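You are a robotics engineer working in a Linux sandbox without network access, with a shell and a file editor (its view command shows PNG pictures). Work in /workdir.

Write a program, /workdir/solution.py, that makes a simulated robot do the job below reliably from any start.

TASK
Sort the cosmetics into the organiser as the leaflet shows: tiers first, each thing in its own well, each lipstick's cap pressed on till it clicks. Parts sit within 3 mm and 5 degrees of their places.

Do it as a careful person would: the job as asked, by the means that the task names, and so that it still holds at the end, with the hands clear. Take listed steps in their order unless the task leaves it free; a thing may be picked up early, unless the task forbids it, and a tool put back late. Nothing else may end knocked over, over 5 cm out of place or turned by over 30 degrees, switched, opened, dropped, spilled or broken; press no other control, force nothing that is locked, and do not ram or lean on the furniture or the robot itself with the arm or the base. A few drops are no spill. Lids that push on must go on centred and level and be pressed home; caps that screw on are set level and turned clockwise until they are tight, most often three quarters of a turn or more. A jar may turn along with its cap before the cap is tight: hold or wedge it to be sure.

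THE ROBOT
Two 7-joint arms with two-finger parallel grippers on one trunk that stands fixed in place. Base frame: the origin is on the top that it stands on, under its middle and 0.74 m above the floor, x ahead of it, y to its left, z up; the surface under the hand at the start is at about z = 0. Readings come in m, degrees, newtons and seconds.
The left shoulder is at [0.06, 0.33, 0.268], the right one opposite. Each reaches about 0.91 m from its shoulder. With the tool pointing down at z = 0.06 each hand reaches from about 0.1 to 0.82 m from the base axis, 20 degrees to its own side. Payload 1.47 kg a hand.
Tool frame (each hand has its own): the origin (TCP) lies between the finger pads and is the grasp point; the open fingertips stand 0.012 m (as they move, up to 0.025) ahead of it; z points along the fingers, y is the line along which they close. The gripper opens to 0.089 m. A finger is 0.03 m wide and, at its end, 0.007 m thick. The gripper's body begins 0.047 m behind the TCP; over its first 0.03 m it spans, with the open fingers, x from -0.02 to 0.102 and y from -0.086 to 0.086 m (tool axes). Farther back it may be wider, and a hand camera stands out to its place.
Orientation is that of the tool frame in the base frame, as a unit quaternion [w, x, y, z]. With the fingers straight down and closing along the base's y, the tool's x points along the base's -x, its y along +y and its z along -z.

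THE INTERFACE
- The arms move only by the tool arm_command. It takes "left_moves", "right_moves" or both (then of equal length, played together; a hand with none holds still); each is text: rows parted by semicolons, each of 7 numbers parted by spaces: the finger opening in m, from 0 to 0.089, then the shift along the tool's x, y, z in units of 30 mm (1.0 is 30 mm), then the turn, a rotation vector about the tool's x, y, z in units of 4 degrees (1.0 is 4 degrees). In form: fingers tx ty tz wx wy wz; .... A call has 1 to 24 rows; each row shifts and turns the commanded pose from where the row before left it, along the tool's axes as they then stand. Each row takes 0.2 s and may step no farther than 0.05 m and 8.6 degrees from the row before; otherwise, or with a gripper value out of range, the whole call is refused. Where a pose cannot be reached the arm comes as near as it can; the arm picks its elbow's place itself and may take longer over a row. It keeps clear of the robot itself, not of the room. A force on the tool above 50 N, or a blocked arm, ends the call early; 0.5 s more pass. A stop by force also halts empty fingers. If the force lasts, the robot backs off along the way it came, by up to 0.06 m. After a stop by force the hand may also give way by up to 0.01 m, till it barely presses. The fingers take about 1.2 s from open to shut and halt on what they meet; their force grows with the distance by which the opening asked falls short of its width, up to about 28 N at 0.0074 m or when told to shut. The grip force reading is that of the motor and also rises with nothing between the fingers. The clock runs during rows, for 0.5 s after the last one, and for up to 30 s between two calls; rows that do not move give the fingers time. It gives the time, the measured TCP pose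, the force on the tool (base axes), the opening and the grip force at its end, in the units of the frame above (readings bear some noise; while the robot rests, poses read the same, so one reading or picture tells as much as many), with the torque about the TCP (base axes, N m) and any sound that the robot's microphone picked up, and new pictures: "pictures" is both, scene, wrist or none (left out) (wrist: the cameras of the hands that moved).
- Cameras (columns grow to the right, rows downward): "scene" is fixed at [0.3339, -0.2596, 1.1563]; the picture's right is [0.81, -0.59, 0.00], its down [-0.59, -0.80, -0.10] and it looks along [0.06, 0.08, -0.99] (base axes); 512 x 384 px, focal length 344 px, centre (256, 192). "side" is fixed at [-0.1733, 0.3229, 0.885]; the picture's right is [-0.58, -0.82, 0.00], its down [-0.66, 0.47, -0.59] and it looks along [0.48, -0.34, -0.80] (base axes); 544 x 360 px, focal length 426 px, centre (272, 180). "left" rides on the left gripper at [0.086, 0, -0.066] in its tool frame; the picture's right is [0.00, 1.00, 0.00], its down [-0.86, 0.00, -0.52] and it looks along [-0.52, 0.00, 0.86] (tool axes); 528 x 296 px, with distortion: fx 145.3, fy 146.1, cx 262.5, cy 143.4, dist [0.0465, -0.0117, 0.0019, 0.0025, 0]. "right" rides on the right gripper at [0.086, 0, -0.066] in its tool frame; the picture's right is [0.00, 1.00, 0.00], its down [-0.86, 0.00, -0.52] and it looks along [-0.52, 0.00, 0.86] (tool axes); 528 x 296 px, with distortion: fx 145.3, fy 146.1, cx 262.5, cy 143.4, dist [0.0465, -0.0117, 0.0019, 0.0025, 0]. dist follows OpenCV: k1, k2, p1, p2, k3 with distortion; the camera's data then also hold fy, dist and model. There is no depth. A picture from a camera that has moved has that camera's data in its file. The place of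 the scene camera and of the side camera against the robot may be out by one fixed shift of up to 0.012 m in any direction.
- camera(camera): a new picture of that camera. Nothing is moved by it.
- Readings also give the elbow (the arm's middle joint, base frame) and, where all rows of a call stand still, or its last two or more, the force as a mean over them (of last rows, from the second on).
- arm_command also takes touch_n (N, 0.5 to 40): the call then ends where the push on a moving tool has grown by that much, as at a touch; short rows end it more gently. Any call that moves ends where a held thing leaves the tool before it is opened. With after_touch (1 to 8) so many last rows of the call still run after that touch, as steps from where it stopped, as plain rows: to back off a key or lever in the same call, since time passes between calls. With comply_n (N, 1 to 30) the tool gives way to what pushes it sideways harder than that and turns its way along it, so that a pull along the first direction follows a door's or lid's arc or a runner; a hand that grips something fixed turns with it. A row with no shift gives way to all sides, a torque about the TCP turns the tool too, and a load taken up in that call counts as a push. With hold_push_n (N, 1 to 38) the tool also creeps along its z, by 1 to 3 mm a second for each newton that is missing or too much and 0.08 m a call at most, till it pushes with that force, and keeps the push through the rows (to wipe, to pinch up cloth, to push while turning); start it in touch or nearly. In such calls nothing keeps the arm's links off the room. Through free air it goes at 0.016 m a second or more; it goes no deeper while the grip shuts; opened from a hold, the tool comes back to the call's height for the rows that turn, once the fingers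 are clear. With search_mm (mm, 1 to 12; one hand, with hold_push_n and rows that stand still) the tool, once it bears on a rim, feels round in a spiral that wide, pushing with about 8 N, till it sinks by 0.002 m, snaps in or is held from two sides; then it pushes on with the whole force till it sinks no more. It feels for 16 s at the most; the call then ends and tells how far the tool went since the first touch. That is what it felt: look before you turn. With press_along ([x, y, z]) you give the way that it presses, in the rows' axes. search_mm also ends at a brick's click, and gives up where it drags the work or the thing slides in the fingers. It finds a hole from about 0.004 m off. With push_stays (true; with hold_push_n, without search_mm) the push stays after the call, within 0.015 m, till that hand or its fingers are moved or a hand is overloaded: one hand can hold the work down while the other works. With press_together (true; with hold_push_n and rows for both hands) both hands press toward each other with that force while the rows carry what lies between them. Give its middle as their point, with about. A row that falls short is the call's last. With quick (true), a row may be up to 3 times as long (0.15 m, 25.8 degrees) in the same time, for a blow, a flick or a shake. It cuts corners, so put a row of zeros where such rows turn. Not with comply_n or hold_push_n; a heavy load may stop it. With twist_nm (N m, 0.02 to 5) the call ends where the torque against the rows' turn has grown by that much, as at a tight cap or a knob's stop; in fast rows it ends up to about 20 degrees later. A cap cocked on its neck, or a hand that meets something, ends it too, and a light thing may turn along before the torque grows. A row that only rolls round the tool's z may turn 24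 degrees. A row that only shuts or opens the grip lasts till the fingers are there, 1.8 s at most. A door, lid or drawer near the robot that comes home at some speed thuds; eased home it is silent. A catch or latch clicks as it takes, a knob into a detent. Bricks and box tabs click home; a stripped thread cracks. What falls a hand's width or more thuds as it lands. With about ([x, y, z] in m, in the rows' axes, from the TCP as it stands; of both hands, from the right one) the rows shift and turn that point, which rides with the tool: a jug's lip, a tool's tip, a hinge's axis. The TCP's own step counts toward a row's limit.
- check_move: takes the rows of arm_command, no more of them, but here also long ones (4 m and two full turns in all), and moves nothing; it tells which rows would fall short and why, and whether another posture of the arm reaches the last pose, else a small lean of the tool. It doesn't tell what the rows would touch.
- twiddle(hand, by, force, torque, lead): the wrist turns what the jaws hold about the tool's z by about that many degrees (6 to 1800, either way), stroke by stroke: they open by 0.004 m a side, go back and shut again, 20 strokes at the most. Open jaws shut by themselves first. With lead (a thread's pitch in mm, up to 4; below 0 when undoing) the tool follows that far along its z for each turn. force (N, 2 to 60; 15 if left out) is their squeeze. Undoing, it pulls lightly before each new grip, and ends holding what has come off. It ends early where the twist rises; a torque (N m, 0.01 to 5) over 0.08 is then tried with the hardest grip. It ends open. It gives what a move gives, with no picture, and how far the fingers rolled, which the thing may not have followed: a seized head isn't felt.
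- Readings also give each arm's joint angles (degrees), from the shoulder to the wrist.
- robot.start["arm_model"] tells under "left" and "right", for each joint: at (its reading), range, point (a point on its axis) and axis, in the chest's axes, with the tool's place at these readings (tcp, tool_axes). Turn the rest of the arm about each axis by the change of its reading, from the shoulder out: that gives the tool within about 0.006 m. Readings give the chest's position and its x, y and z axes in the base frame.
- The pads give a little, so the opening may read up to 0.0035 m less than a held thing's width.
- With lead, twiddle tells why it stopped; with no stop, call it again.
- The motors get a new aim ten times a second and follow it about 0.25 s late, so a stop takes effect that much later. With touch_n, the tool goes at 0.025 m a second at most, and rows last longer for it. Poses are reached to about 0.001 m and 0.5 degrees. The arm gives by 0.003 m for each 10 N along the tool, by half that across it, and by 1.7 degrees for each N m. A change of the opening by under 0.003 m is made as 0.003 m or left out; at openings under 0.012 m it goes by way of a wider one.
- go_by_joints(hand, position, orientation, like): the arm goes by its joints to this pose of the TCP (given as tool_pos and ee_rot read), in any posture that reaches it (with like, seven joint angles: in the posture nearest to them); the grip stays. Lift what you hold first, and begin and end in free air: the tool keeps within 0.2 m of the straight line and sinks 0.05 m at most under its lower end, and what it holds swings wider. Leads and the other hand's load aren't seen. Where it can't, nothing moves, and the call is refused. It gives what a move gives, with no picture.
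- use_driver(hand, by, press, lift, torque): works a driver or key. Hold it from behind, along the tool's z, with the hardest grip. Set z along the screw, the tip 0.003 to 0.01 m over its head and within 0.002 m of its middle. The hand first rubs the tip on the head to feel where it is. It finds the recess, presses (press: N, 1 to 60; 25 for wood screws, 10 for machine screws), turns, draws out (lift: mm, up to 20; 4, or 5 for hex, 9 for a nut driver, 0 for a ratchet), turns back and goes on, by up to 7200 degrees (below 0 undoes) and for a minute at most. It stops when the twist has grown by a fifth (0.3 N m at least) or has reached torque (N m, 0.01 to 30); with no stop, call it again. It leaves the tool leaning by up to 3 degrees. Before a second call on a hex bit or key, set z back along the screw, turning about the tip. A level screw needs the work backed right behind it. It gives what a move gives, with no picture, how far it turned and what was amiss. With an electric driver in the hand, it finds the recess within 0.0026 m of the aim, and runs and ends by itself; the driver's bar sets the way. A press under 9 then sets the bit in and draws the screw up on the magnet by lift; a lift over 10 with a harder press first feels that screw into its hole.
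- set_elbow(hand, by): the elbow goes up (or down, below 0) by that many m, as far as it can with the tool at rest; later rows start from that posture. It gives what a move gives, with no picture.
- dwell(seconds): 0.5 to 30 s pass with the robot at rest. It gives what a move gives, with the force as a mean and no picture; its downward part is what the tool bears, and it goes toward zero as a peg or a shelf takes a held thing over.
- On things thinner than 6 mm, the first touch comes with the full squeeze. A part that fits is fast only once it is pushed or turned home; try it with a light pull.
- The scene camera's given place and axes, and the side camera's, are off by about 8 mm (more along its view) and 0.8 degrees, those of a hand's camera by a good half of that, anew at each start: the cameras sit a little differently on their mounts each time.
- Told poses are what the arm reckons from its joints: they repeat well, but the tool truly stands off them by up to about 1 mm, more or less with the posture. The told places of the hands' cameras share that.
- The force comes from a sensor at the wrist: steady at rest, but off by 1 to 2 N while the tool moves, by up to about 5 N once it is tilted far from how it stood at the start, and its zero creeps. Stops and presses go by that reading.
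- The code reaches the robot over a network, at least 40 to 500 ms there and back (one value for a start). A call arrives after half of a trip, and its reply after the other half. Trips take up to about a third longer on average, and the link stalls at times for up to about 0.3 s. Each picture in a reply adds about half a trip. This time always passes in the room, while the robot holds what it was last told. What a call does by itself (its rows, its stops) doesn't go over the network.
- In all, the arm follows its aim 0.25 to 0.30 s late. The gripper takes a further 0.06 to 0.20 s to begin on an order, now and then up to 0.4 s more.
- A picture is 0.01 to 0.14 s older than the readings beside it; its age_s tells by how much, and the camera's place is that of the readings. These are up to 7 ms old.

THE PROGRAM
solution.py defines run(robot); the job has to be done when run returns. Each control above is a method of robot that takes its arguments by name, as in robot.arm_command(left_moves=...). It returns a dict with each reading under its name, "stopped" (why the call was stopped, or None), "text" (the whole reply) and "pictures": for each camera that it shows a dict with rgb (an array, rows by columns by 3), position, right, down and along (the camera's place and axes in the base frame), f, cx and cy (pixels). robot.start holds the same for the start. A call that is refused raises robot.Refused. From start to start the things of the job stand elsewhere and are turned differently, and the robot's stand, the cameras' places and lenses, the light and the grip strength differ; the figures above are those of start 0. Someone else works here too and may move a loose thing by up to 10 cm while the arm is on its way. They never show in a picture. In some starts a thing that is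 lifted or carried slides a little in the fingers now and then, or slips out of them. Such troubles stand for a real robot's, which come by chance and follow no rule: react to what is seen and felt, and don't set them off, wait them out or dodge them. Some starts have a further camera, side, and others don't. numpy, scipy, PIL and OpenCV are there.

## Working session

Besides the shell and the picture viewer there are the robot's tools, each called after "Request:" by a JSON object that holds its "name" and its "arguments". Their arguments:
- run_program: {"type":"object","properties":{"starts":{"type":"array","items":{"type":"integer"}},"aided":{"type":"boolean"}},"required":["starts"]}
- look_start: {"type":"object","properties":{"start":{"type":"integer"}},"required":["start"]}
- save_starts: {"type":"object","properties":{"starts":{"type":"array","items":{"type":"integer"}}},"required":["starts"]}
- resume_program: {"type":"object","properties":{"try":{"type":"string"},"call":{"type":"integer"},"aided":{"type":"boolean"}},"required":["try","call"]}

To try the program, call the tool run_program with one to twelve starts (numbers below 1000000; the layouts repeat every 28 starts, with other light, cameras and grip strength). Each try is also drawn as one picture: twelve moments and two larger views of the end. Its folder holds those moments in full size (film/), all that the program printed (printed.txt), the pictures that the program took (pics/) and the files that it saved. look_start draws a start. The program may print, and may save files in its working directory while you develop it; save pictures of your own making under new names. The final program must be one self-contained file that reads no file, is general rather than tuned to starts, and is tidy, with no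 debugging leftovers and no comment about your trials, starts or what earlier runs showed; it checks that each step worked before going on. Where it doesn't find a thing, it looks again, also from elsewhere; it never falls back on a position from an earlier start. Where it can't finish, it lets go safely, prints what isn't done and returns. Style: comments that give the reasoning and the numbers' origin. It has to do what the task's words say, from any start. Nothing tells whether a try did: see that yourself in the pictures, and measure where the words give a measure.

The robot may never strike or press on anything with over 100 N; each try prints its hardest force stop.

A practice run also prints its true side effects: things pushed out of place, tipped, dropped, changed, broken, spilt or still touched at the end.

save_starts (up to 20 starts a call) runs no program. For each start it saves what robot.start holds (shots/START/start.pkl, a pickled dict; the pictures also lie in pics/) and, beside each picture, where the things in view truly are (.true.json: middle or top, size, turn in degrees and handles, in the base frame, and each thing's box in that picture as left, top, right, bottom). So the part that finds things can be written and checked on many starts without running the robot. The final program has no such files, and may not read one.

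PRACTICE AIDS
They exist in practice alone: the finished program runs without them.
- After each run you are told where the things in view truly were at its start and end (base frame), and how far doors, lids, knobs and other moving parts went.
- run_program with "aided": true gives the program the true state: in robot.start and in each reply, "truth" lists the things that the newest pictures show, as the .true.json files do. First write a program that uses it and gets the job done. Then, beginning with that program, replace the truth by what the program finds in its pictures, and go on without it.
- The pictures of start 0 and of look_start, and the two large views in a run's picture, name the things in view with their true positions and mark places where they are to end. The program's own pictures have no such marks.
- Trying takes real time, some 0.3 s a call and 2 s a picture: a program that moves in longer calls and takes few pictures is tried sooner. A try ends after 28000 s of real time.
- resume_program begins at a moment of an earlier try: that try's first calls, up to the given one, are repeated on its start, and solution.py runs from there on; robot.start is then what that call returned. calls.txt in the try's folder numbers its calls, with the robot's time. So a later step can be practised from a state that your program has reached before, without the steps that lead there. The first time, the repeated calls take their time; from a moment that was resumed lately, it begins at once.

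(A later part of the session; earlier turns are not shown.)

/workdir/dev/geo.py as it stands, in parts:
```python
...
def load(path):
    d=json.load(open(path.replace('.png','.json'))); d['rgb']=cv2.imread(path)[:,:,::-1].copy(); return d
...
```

View /workdir/tmp/a.png

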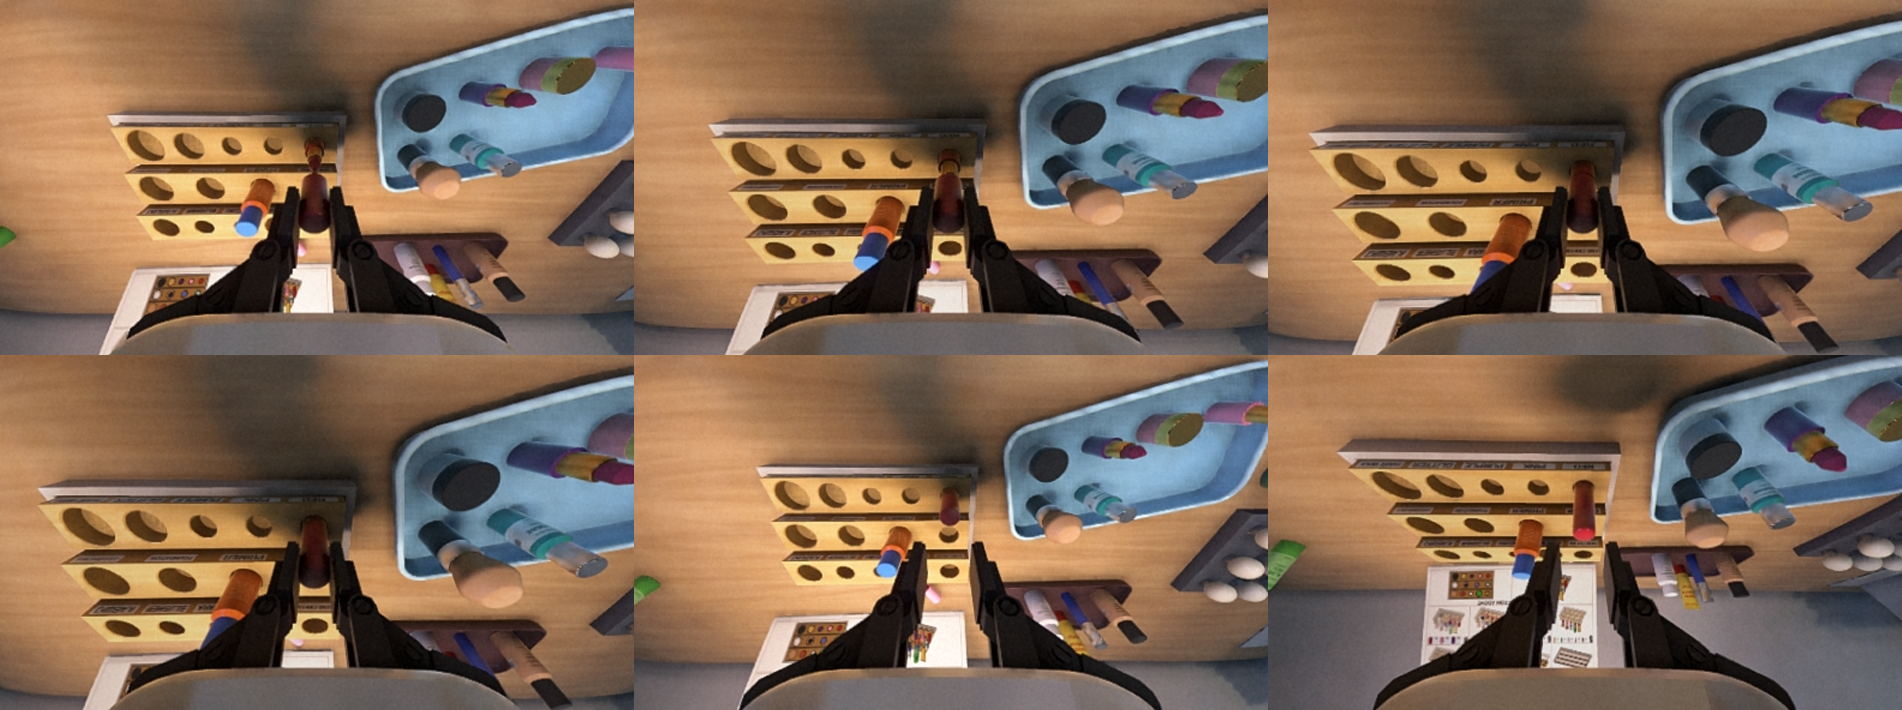

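```bash
cd /workdir; df -h . | tail -1; ls runs/010_start0/pics | head -5; cat runs/010_start0/pics/001_right.json; python3 - <<'E'
import pickle,numpy as np,cv2,glob
L=pickle.load(open('runs/010_start0/log.pkl','rb'))
p=L[0][2]['pictures']['right'];print({k:(v if k!='rgb' else v.shape) for k,v in p.items()})
f=sorted(glob.glob('runs/010_start0/pics/*right.png'))
print([abs(cv2.imread(x)[:,:,::-1].astype(int)-p['rgb']).max() for x in f[:3]])
print({k:v for k,v in L[0][2].items() if k!='pictures'})
s=pickle.load(open('shots/3/start.pkl','rb'));print(s.keys())
for i in range(28):
    s=pickle.load(open(f'shots/{i}/start.pkl','rb'));print(i,s['left_tool_pos'],s['right_tool_pos'],s['left_ee_rot'],s['right_ee_rot'],s['chest position'],s['chest axes'][0])
E
```

```text
/dev/vda        252G  1.7G   80G   3% /
218_right.json
218_right.png
220_right.json
220_right.png
221_right.json
{'position': array([ 0.1903, -0.0616,  0.2253]), 'right': array([6.e-04, 1.e+00, 4.e-04]), 'down': array([ 8.545e-01, -8.000e-04,  5.195e-01]), 'along': array([ 0.5195,  0.    , -0.8545]), 'f': 145.3, 'cx': 262.5, 'cy': 143.4, 'fy': 146.1, 'dist': array([ 0.0465, -0.0117,  0.0019,  0.0025,  0.    ]), 'model': 'radial', 'age_s': 0.031, 'rgb': (296, 528, 3)}
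[np.int64(225), np.int64(0), np.int64(252)]
{'stopped': None, 'clock': 366.1, 'left_tool_pos': [0.3001, 0.6002, 0.2999], 'left_ee_rot': [0.001, 0.708, -0.706, 0.001], 'left_ft_force': [0.0, 0.0, 0.0], 'left_mean force': [0.08, -0.03, 0.02], 'left_ft_torque': [-0.01, 0.02, 0.0], 'left_gripper_width': 0.0888, 'left_grasp_force': 0.0, 'left_joint angles': [-45.1, -22.7, -2.7, 127.4, -1.0, 75.5, -137.2], 'left_elbow': [0.0119, 0.2861, 0.5589], 'right_tool_pos': [0.2776, -0.0621, 0.1591], 'right_ee_rot': [0.002, 0.001, 1.0, 0.0], 'right_ft_force': [-0.3, 0.0, 0.1], 'right_mean force': [-0.21, 0.0, 0.07], 'right_ft_torque': [0.02, -0.03, 0.0], 'right_gripper_width': 0.0208, 'right_grasp_force': 28.1, 'right_joint angles': [50.6, -19.1, 0.4, 148.2, 0.0, 50.7, -129.0], 'right_elbow': [0.0301, -0.365, 0.5621], "right joints allow a turn about the tool's z of": [350.0, -50.0], 'chest position': [0.0001, -0.0, 0.268], 'chest axes': [[1.0, 0.0, 0.0], [0.0, 1.0, 0.0], [0.0, 0.0, 1.0]]}
dict_keys(['stopped', 'text', 'clock', 'left_tool_pos', 'left_ee_rot', 'left_ft_force', 'left_ft_torque', 'left_gripper_width', 'left_grasp_force', 'left_joint angles', 'left_elbow', 'right_tool_pos', 'right_ee_rot', 'right_ft_force', 'right_ft_torque', 'right_gripper_width', 'right_grasp_force', 'right_joint angles', 'right_elbow', 'chest position', 'chest axes', 'pictures', 'arm_model'])
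0 [0.3641, 0.1436, 0.3431] [0.3601, -0.1543, 0.3152] [0.0, 0.0, 1.0, 0.0] [0.0, -0.001, 1.0, 0.0] [0.0001, -0.0, 0.268] [1.0, 0.0004, 0.0]
1 [0.3945, 0.4269, 0.3317] [0.5274, -0.0377, 0.2432] [0.0, 0.001, 1.0, 0.0] [0.0, 0.001, 1.0, 0.0] [0.0002, 0.0, 0.2678] [1.0, 0.0, 0.0]
2 [0.4604, 0.0452, 0.2554] [0.5777, -0.3244, 0.2482] [0.0, -0.001, 1.0, 0.0] [0.001, 0.0, 1.0, 0.001] [-0.0, -0.0001, 0.268] [1.0, 0.0004, 0.0]
3 [0.352, 0.1707, 0.3442] [0.3669, -0.1379, 0.3169] [0.0, 0.001, 1.0, 0.001] [0.0, 0.0, 1.0, 0.001] [-0.0001, -0.0002, 0.268] [1.0, 0.0004, 0.0]
4 [0.4546, 0.085, 0.2457] [0.3955, -0.3591, 0.2712] [-0.001, -0.001, 1.0, 0.0] [0.0, 0.0, 1.0, 0.001] [-0.0001, 0.0, 0.2681] [1.0, 0.0004, 0.0]
5 [0.4693, 0.459, 0.2417] [0.4621, 0.0266, 0.2753] [0.0, -0.001, 1.0, 0.0] [0.001, 0.001, 1.0, 0.0] [-0.0001, -0.0, 0.268] [1.0, 0.0004, 0.0]
6 [0.3897, 0.2496, 0.2935] [0.4495, -0.1101, 0.2816] [0.0, 0.0, 1.0, 0.0] [0.0, -0.001, 1.0, 0.0] [0.0, -0.0001, 0.2681] [1.0, 0.0004, 0.0]
7 [0.3369, 0.4844, 0.3468] [0.4545, 0.0897, 0.2753] [-0.001, 0.0, 1.0, -0.001] [0.0, 0.001, 1.0, 0.0] [0.0002, 0.0001, 0.2679] [1.0, 0.0, 0.0]
8 [0.4273, 0.178, 0.2701] [0.3827, -0.0833, 0.3306] [0.0, 0.0, 1.0, 0.0] [0.0, 0.0, 1.0, 0.0] [0.0, 0.0001, 0.2681] [1.0, 0.0, 0.0]
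9 [0.3665, 0.2829, 0.3226] [0.4595, -0.0556, 0.2459] [0.0, -0.001, 1.0, 0.0] [0.0, 0.0, 1.0, 0.0] [-0.0002, 0.0, 0.268] [1.0, 0.0, 0.0]
10 [0.4282, 0.3187, 0.2743] [0.5278, -0.0364, 0.3166] [0.0, 0.0, 1.0, 0.0] [0.0, 0.002, 1.0, 0.0] [0.0, -0.0001, 0.2682] [1.0, 0.0, 0.0]
11 [0.4002, 0.2899, 0.2688] [0.3903, -0.0359, 0.2769] [-0.001, 0.0, 1.0, -0.001] [0.0, 0.0, 1.0, 0.0] [-0.0, -0.0001, 0.2678] [1.0, 0.0004, 0.0]
12 [0.3823, 0.3571, 0.3392] [0.3885, -0.0484, 0.3088] [0.0, -0.001, 1.0, -0.002] [0.0, -0.001, 1.0, -0.001] [-0.0001, -0.0002, 0.268] [1.0, 0.0004, 0.0]
13 [0.3865, 0.0631, 0.2798] [0.387, -0.2535, 0.3338] [0.0, 0.0, 1.0, 0.0] [0.0, 0.0, 1.0, 0.0] [-0.0001, -0.0001, 0.2678] [1.0, 0.0004, 0.0]
14 [0.4217, 0.4726, 0.328] [0.4607, 0.0454, 0.267] [0.0, 0.0, 1.0, 0.0] [0.0, 0.0, 1.0, 0.0] [0.0001, -0.0, 0.268] [1.0, 0.0, 0.0]
15 [0.3855, 0.0706, 0.3057] [0.3766, -0.3157, 0.3153] [0.0, 0.001, 1.0, 0.001] [0.0, 0.0, 1.0, 0.001] [-0.0001, -0.0002, 0.2682] [1.0, 0.0004, 0.0]
16 [0.4614, 0.2041, 0.2542] [0.3674, -0.1355, 0.3442] [0.0, 0.0, 1.0, 0.0] [0.0, 0.0, 1.0, 0.0] [-0.0001, 0.0, 0.2679] [1.0, 0.0004, 0.0]
17 [0.4746, 0.3078, 0.2764] [0.3784, -0.1025, 0.3381] [0.001, -0.001, 1.0, 0.0] [0.001, 0.0, 1.0, 0.001] [0.0, -0.0, 0.268] [1.0, 0.0, 0.0]
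18 [0.3822, 0.0866, 0.2913] [0.4677, -0.4142, 0.325] [0.0, 0.0, 1.0, 0.001] [0.0, 0.001, 1.0, 0.0] [-0.0001, -0.0001, 0.2681] [1.0, 0.0, 0.0]
19 [0.424, 0.451, 0.3368] [0.4624, -0.0216, 0.2714] [0.0, 0.0, 1.0, 0.0] [0.0, 0.0, 1.0, 0.0] [0.0001, 0.0001, 0.2681] [1.0, 0.0, 0.0]
20 [0.4615, 0.4732, 0.2994] [0.4627, -0.0045, 0.2581] [0.001, 0.0, 1.0, 0.0] [0.0, 0.0, 1.0, 0.0] [0.0001, -0.0001, 0.268] [1.0, 0.0, 0.0]
21 [0.3806, 0.0926, 0.3195] [0.4197, -0.1954, 0.2854] [0.0, -0.001, 1.0, 0.0] [0.0, -0.001, 1.0, 0.0] [-0.0, 0.0001, 0.268] [1.0, 0.0004, 0.0]
22 [0.4562, 0.0786, 0.2671] [0.3983, -0.2357, 0.3191] [0.0, 0.0, 1.0, 0.001] [0.0, 0.0, 1.0, 0.0] [0.0, -0.0001, 0.2682] [1.0, 0.0004, 0.0]
23 [0.3886, -0.0479, 0.3062] [0.3512, -0.5353, 0.3324] [-0.001, 0.0, 1.0, 0.0] [-0.001, 0.0, 1.0, 0.0] [0.0, 0.0002, 0.2679] [1.0, 0.0004, 0.0]
24 [0.3691, 0.497, 0.3473] [0.4627, 0.005, 0.3414] [0.0, 0.001, 1.0, 0.0] [0.0, 0.0, 1.0, 0.0] [-0.0001, -0.0002, 0.268] [1.0, 0.0, 0.0]
25 [0.4146, 0.2054, 0.2947] [0.4298, -0.1715, 0.2684] [0.0, 0.001, 1.0, 0.0] [0.0, 0.0, 1.0, 0.0] [-0.0001, -0.0, 0.2681] [1.0, 0.0004, 0.0]
26 [0.4002, 0.2322, 0.3303] [0.3788, -0.0993, 0.3219] [0.0, 0.0, 1.0, 0.0] [0.0, 0.0, 1.0, 0.0] [0.0001, -0.0001, 0.268] [1.0, 0.0, 0.0]
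27 [0.3628, 0.2879, 0.3139] [0.4836, -0.1162, 0.2667] [0.0, 0.0, 1.0, 0.0] [0.001, 0.0, 1.0, 0.0] [0.0, -0.0001, 0.2678] [1.0, 0.0004, 0.0]cat: runs/010_start0/pics/001_right.json: No such file or directory
```

```bash
mkdir -p /workdir/src; cd /workdir; cat > src/a_geometry.py <<'E'
"""Sorts the cosmetics into the organiser: tiers, then the rows from the back, then the caps.

Every thing has a small model (outline and colours). The hand cameras' pictures are searched for
it by colour, and its edges then give its place to a few tenths of a millimetre. The same models
tell which way of holding a thing leaves the fingers room. Each part goes through one loop: look,
grip, look, carry, look, feel it home, let go, look.

Lengths are in mm and angles in degrees, except where the robot is spoken to. A pose is a 4 x 4
matrix in the base frame.
"""
import cv2
import numpy as np
from scipy.spatial.transform import Rotation


# ---------------------------------------------------------------------------------------------
# Poses
# ---------------------------------------------------------------------------------------------

def make_pose(position=(0, 0, 0), axes=None):
    pose = np.eye(4)
    pose[:3, 3] = position
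    if axes is not None:
        pose[:3, :3] = axes
    return pose


def shift(x=0.0, y=0.0, z=0.0):
    return make_pose((x, y, z))


def turn(x=0.0, y=0.0, z=0.0):
    """The pose of a rotation vector."""
    return make_pose(axes=cv2.Rodrigues(np.radians([x, y, z]))[0])


def inverse(pose):
    return make_pose(-pose[:3, 3] @ pose[:3, :3], pose[:3, :3].T)


def transform(pose, points):
    return points @ pose[:3, :3].T + pose[:3, 3]


def rotation_vector(pose):
    return np.degrees(Rotation.from_matrix(pose[:3, :3]).as_rotvec())


def heading(vector):
    return np.degrees(np.arctan2(vector[1], vector[0]))


def wrap(angle):
    return (angle + 180) % 360 - 180


def unit(vectors):
    return vectors / (np.linalg.norm(vectors, axis=-1, keepdims=True) + 1e-12)


def gap(a, b):
    """How far two poses lie apart: (distance, angle)."""
    between = inverse(a) @ b
    return np.linalg.norm(between[:3, 3]), np.linalg.norm(rotation_vector(between))


def tool_pose(position, yaw, lean=0.0):
    """Fingers down. At yaw 0 the camera is on the robot's side; a lean above 0 lowers it."""
    return shift(*position) @ turn(z=yaw) @ turn(y=180 - lean)


def tool_yaw(pose):
    return heading(pose[:3, 1]) - 90


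class Trouble(Exception):
    """A step didn't work; whoever catches this looks again and tries anew."""


E
cat > src/d_arm.py <<'E'
# ---------------------------------------------------------------------------------------------
# Arms
# ---------------------------------------------------------------------------------------------

ROW_SHIFT, ROW_TURN, ROWS_PER_CALL = 30.0, 4.0, 24    # the units and the limit of arm_command
MOST_TURN = 8.0                                        # a row may turn by 8.6
FAST, CARRY, FEEL, CREEP = 45.0, 35.0, 4.0, 1.5        # row lengths; a row takes 0.2 s


class Arm:
    """One arm: its kinematics, the pose that it was last told and what its hand holds."""

    def __init__(self, robot, side):
        self.robot, self.side = robot, side
        self.outward = 1 if side == "left" else -1
        self.reply = robot.start
        model = robot.start["arm_model"][side]
        chest = make_pose(np.multiply(robot.start["chest position"], 1000),
                          np.transpose(robot.start["chest axes"]))
        self.zero, self.limits = np.array(model["at"]), np.array(model["range"])
        self.pivots = transform(chest, np.multiply(model["point"], 1000))
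        self.axes = unit(np.array(model["axis"]) @ chest[:3, :3].T)
        self.tool = chest @ make_pose(np.multiply(model["tcp"], 1000),
                                      np.transpose(model["tool_axes"]))
        self.shoulder = self.pivots[0]
        self.aim = self.pose()
        self.opening = WIDEST
        self.mount = np.eye(4)       # from the camera's told pose to its true one
        self.held, self.grip = None, None    # the body in the hand and its pose in the tool frame

    def pose(self):
        w, x, y, z = self.reply[self.side + "_ee_rot"]
        return make_pose(np.multiply(self.reply[self.side + "_tool_pos"], 1000),
                         Rotation.from_quat([x, y, z, w]).as_matrix())

    def width(self):
        return 1000 * self.reply[self.side + "_gripper_width"]

    def joints(self):
        return np.array(self.reply[self.side + "_joint angles"])

    def forward(self, joints):
        """The tool's pose, and each joint's pivot and axis, at these joint angles."""
        pose, pivots, axes = np.eye(4), [], []
        for pivot, axis, angle in zip(self.pivots, self.axes, joints - self.zero):
            pivots.append(transform(pose, pivot))
            axes.append(pose[:3, :3] @ axis)
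            pose = pose @ shift(*pivot) @ turn(*(axis * angle)) @ shift(*-pivot)
        return pose @ self.tool, np.array(pivots), np.array(axes)

    def azimuth(self, pose):
        return heading(pose[:3, 3] - self.shoulder)

    def posture(self, goal):
        """Joint angles for a tool pose, or None where it is out of reach.

        The elbow is kept high, clear of all that stands on the table. It swings out only as far
        as it takes to keep the last joint off the end of its range.
        """
        wrist = goal @ shift(z=-250)
        joints = np.array([self.azimuth(wrist) * self.axes[0, 2], -10, 0, 130, 0, 60, 0.0])
        pose, _, axes = self.forward(joints)
        roll = wrap(heading((inverse(pose) @ goal)[:3, 0]) * (axes[6] @ pose[:3, 2]))
        joints[6] = np.clip(roll, -160, 160)
        for _ in range(40):
            pose, pivots, axes = self.forward(joints)
            miss = np.r_[goal[:3, 3] - pose[:3, 3], 5 * rotation_vector(goal @ inverse(pose))]
            slopes = np.r_[np.radians(np.cross(axes, pose[:3, 3] - pivots)).T, 5 * axes.T]
            excess = joints - np.clip(joints, self.limits[:, 0] + 15, self.limits[:, 1] - 15)
            pull = np.array([0, 0, 0.004, 0, 0.002, 0, 0]) + 0.05 * (excess != 0)
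            away = np.where(excess != 0, excess, joints)
            step = np.linalg.lstsq(np.r_[slopes, np.diag(pull), 0.003 * np.eye(7)],
                                   np.r_[miss, -pull * away, np.zeros(7)], rcond=None)[0]
            joints += step * min(1, 20 / (abs(step).max() + 1e-9))
            joints = np.clip(joints, self.limits[:, 0] + 4, self.limits[:, 1] - 4)
            if abs(step).max() < 0.3:
                break
        distance, angle = gap(self.forward(joints)[0], goal)
        return joints if distance < 0.5 and angle < 0.2 else None

    @staticmethod
    def line(start, goal, step):
        """Poses along a straight line, a row apart; the start is left out."""
        way, spin = goal[:3, 3] - start[:3, 3], rotation_vector(inverse(start) @ goal)
        count = int(max(np.linalg.norm(way) / step, np.linalg.norm(spin) / MOST_TURN)) + 1
        return [shift(*way * part) @ start @ turn(*spin * part)
                for part in np.arange(1, count + 1) / count]

    def arc(self, start, goal, joints, step):
        """Poses along an arc round the shoulder, rolled the way that the last joint allows."""
        def polar(pose):
            lean = np.degrees(np.arcsin((turn(z=-tool_yaw(pose)) @ pose)[0, 2]))
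            return np.array([np.linalg.norm(pose[:2, 3] - self.shoulder[:2]), self.azimuth(pose),
                             pose[2, 3], tool_yaw(pose), lean])

        first, change = polar(start), polar(goal) - polar(start)
        roll = (joints[6] - self.joints()[6]) * (self.axes[6] @ self.tool[:3, 2])
        change[3] = change[1] - roll + wrap(change[3] - change[1] + roll)
        sweep = np.radians(change[1]) * (first[0] + max(change[0], 0))
        count = int(max(np.linalg.norm([change[0], sweep, change[2]]) / step,
                        np.hypot(change[3], change[4]) / (MOST_TURN - 0.5))) + 1
        poses = []
        for part in np.arange(1, count) / count:
            radius, azimuth, z, yaw, lean = first + part * change
            x, y = self.shoulder[:2] + radius * turn(z=azimuth)[:2, 0]
            poses.append(tool_pose((x, y, z), yaw, lean))
        return poses + self.line(poses[-1] if poses else start, goal, step)

    def follow(self, poses, **options):
        """Sends the poses as rows. Returns why the arm was stopped, or None."""
        for first in range(0, len(poses), ROWS_PER_CALL):
            rows, before = [], self.aim
            for pose in poses[first:first + ROWS_PER_CALL]:
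                step = inverse(before) @ pose
                rows.append(" ".join("%.5f" % value for value in (
                    self.opening / 1000, *step[:3, 3] / ROW_SHIFT,
                    *rotation_vector(step) / ROW_TURN)))
                before = pose
            self.reply = self.robot.arm_command(**{self.side + "_moves": ";".join(rows)}, **options)
            if self.reply["stopped"]:
                self.aim = self.pose()
                return self.reply["stopped"]
            self.aim = before
        return None

    def move(self, goal, step=FAST, **options):
        return self.follow(self.line(self.aim, goal, step), **options)

    def by_joints(self, goal, joints):
        x, y, z, w = Rotation.from_matrix(goal[:3, :3]).as_quat().tolist()
        try:
            self.reply = self.robot.go_by_joints(
                hand=self.side, position=(goal[:3, 3] / 1000).tolist(), orientation=[w, x, y, z],
                like=joints.tolist())
        except self.robot.Refused as refusal:
            raise Trouble("the %s arm can't get there: %s" % (self.side, refusal))
        self.aim = goal

    def fingers(self, opening):
        """A row that only works the grip lasts till the fingers are there."""
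        self.opening = min(opening, WIDEST)
        self.follow([self.aim] * 3)

    def look(self):
        self.reply = self.robot.camera(camera=self.side)
        return View(self)


E
cat > dev/rec.py <<'E'


class _Recorder:
    def __init__(self, robot):
        self._r = robot; self.start = robot.start; self.Refused = robot.Refused
        self._log = [('start', {}, self._strip(robot.start))]
    def _strip(self, r):
        r = dict(r); r['pictures'] = {k: {a: (b if a != 'rgb' else int(b.astype('int64').sum())) for a, b in p.items()} for k, p in r.get('pictures', {}).items()}
        return r
    def __getattr__(self, name):
        def call(**kw):
            try:
                r = getattr(self._r, name)(**kw)
            except self.Refused as e:
                self._log.append((name, kw, str(e))); raise
            self._log.append((name, kw, self._strip(r)))
            if len(self._log) % 40 == 0: self._save()
            return r
        return call
    def _save(self):
        import pickle
        pickle.dump(self._log, open('log.pkl', 'wb'))


_run = run


def run(robot):
    rec = _Recorder(robot)
    try:
        _run(rec)
    finally:
        rec._save()
E
cat > dev/t_survey.py <<'E'
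WIDEST=89.0
def View(a): return None
def go(a,T):
    q=a.posture(T)
    if q is None: print('no ik',a.side,T[:3,3]);return False
    s=a.follow(a.arc(a.aim,T,q,FAST))
    d=abs(a.joints()-q).max();g=gap(a.pose(),T)
    print(a.side,T[:3,3].round(),round(tool_yaw(T)),'dq %.0f gap %.1f %.1f'%(d,*g),q.round(),a.joints().round() if d>10 else '',s or '')
    if d>25 or g[0]>2 or g[1]>1:
        try: a.by_joints(T,q)
        except Trouble as e: print(e)
    return True
def run(robot):
    L,R=Arm(robot,'left'),Arm(robot,'right')
    for a in (L,R):
        a.move(shift(z=max(0,300-a.aim[2,3]))@a.aim)
    park=lambda a: go(a,tool_pose((130,700*a.outward,300),-100*a.outward+0))
    park(L)
    for a,ys in ((R,(-50,-250,-450,-650)),(L,(450,250,50))):
        for y in ys[::-a.outward if False else 1]:
            if go(a,tool_pose((460,y,230),-90*a.outward)): a.look()
        for y in ys[::-1]:
            if go(a,tool_pose((260,y,230),90*a.outward)): a.look()
        for x,y,z,yaw in ((400,-150,160,-60),(330,-150,160,30),(300,-100,160,120)) if a is R else ((400,100,160,60),(330,150,160,-30),(300,100,160,-120)):
            if go(a,tool_pose((x,y,z),yaw)): a.look()
        a.move(shift(z=100)@a.aim)
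        park(a)
        robot.camera(camera='scene')
E
cat src/a_geometry.py src/d_arm.py dev/t_survey.py dev/rec.py > solution.py
python3 - <<'E'
import pickle,time,numpy as np
import solution as S
class Rb: start=pickle.load(open('shots/3/start.pkl','rb'))
np.set_printoptions(suppress=True,precision=1,linewidth=200)
for side in('left','right'):
    a=S.Arm(Rb,side)
    print(S.gap(a.forward(a.joints())[0],a.pose()))
    for T in [S.tool_pose((330,330*a.outward,100),y) for y in (0,10,-10,25,90,180)]+[S.tool_pose((740,330*a.outward,100),90),S.tool_pose((790,330*a.outward,100),90),S.tool_pose((230,330*a.outward,100),90),S.tool_pose((360,460*a.outward,30),90,-55),S.tool_pose((360,460*a.outward,30),90,35)]:
        t=time.time();q=a.posture(T);print(side,T[:3,3],round(S.tool_yaw(T)),q,round(time.time()-t,3), len(a.arc(a.aim,T,q,45)) if q is not None else '')
E
```

```text
(np.float64(0.32200509849031334), np.float64(0.12307013290319639))
left [330. 330. 100.] 0 [-31.6 -32.9  35.8 165.3  26.5  45.5 160.4] 0.003 49
left [330. 330. 100.] 10 [  16.3  -29.2  -18.7  166.1  -13.4   42.5 -160.2] 0.003 7
left [330. 330. 100.] -10 [-16.2 -29.1  18.5 166.1  13.3  42.5 160.2] 0.003 47
left [330. 330. 100.] 25 [  -0.   -28.     0.   166.4    0.    41.6 -155. ] 0.002 7
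left [330. 330. 100.] 90 [ -0.  -28.    0.  166.4   0.   41.6 -90. ] 0.002 13
left [330. 330. 100.] -180 [ -0.  -28.    0.  166.4   0.   41.6  -0. ] 0.002 25
left [740. 330. 100.] 90 [  0.   50.5   0.   63.3   0.   66.2 -90. ] 0.003 13
left [790. 330. 100.] 90 None 0.015 
left [230. 330. 100.] 90 [  51.9 -102.   -61.4  176.9  -62.   103.5  -40.9] 0.006 13
left [360. 460.  30.] 90 [ -52.    27.4    5.7  126.9   33.6   73.9 -160.1] 0.002 15
left [360. 460.  30.] 90 [ -8.5   2.   -0.1 156.9 -69.3  37.3 -36. ] 0.004 13
(np.float64(0.5293290969189832), np.float64(0.06572435005615075))
right [ 330. -330.  100.] 0 [  31.5  -33.   -35.8  165.4  -26.5   45.6 -160.4] 0.003 7
right [ 330. -330.  100.] 10 [-16.3 -29.3  18.7 166.2  13.4  42.6 160.2] 0.002 47
right [ 330. -330.  100.] -10 [  16.2  -29.3  -18.5  166.2  -13.3   42.6 -160.2] 0.002 7
right [ 330. -330.  100.] 25 [  0.  -28.1  -0.  166.4  -0.   41.7 155.1] 0.002 45
right [ 330. -330.  100.] 90 [  0.  -28.1  -0.  166.5  -0.   41.7  90. ] 0.002 36
right [ 330. -330.  100.] -180 [  0.  -28.1  -0.  166.4  -0.   41.7   0. ] 0.002 25
right [ 740. -330.  100.] 90 [-0.  50.4  0.  63.4  0.  66.2 90. ] 0.003 37
right [ 790. -330.  100.] 90 None 0.014 
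right [ 230. -330.  100.] 90 [  51.8 -102.   -61.3  177.   -61.9  103.5  139.1] 0.005 36
right [ 360. -460.   30.] 90 [ 24.3  13.3 -17.8 152.6 -71.7  54.3 161.4] 0.004 37
right [ 360. -460.   30.] 90 [-40.5  13.2   1.7 139.7  32.4  55.4  25.8] 0.003 37
```

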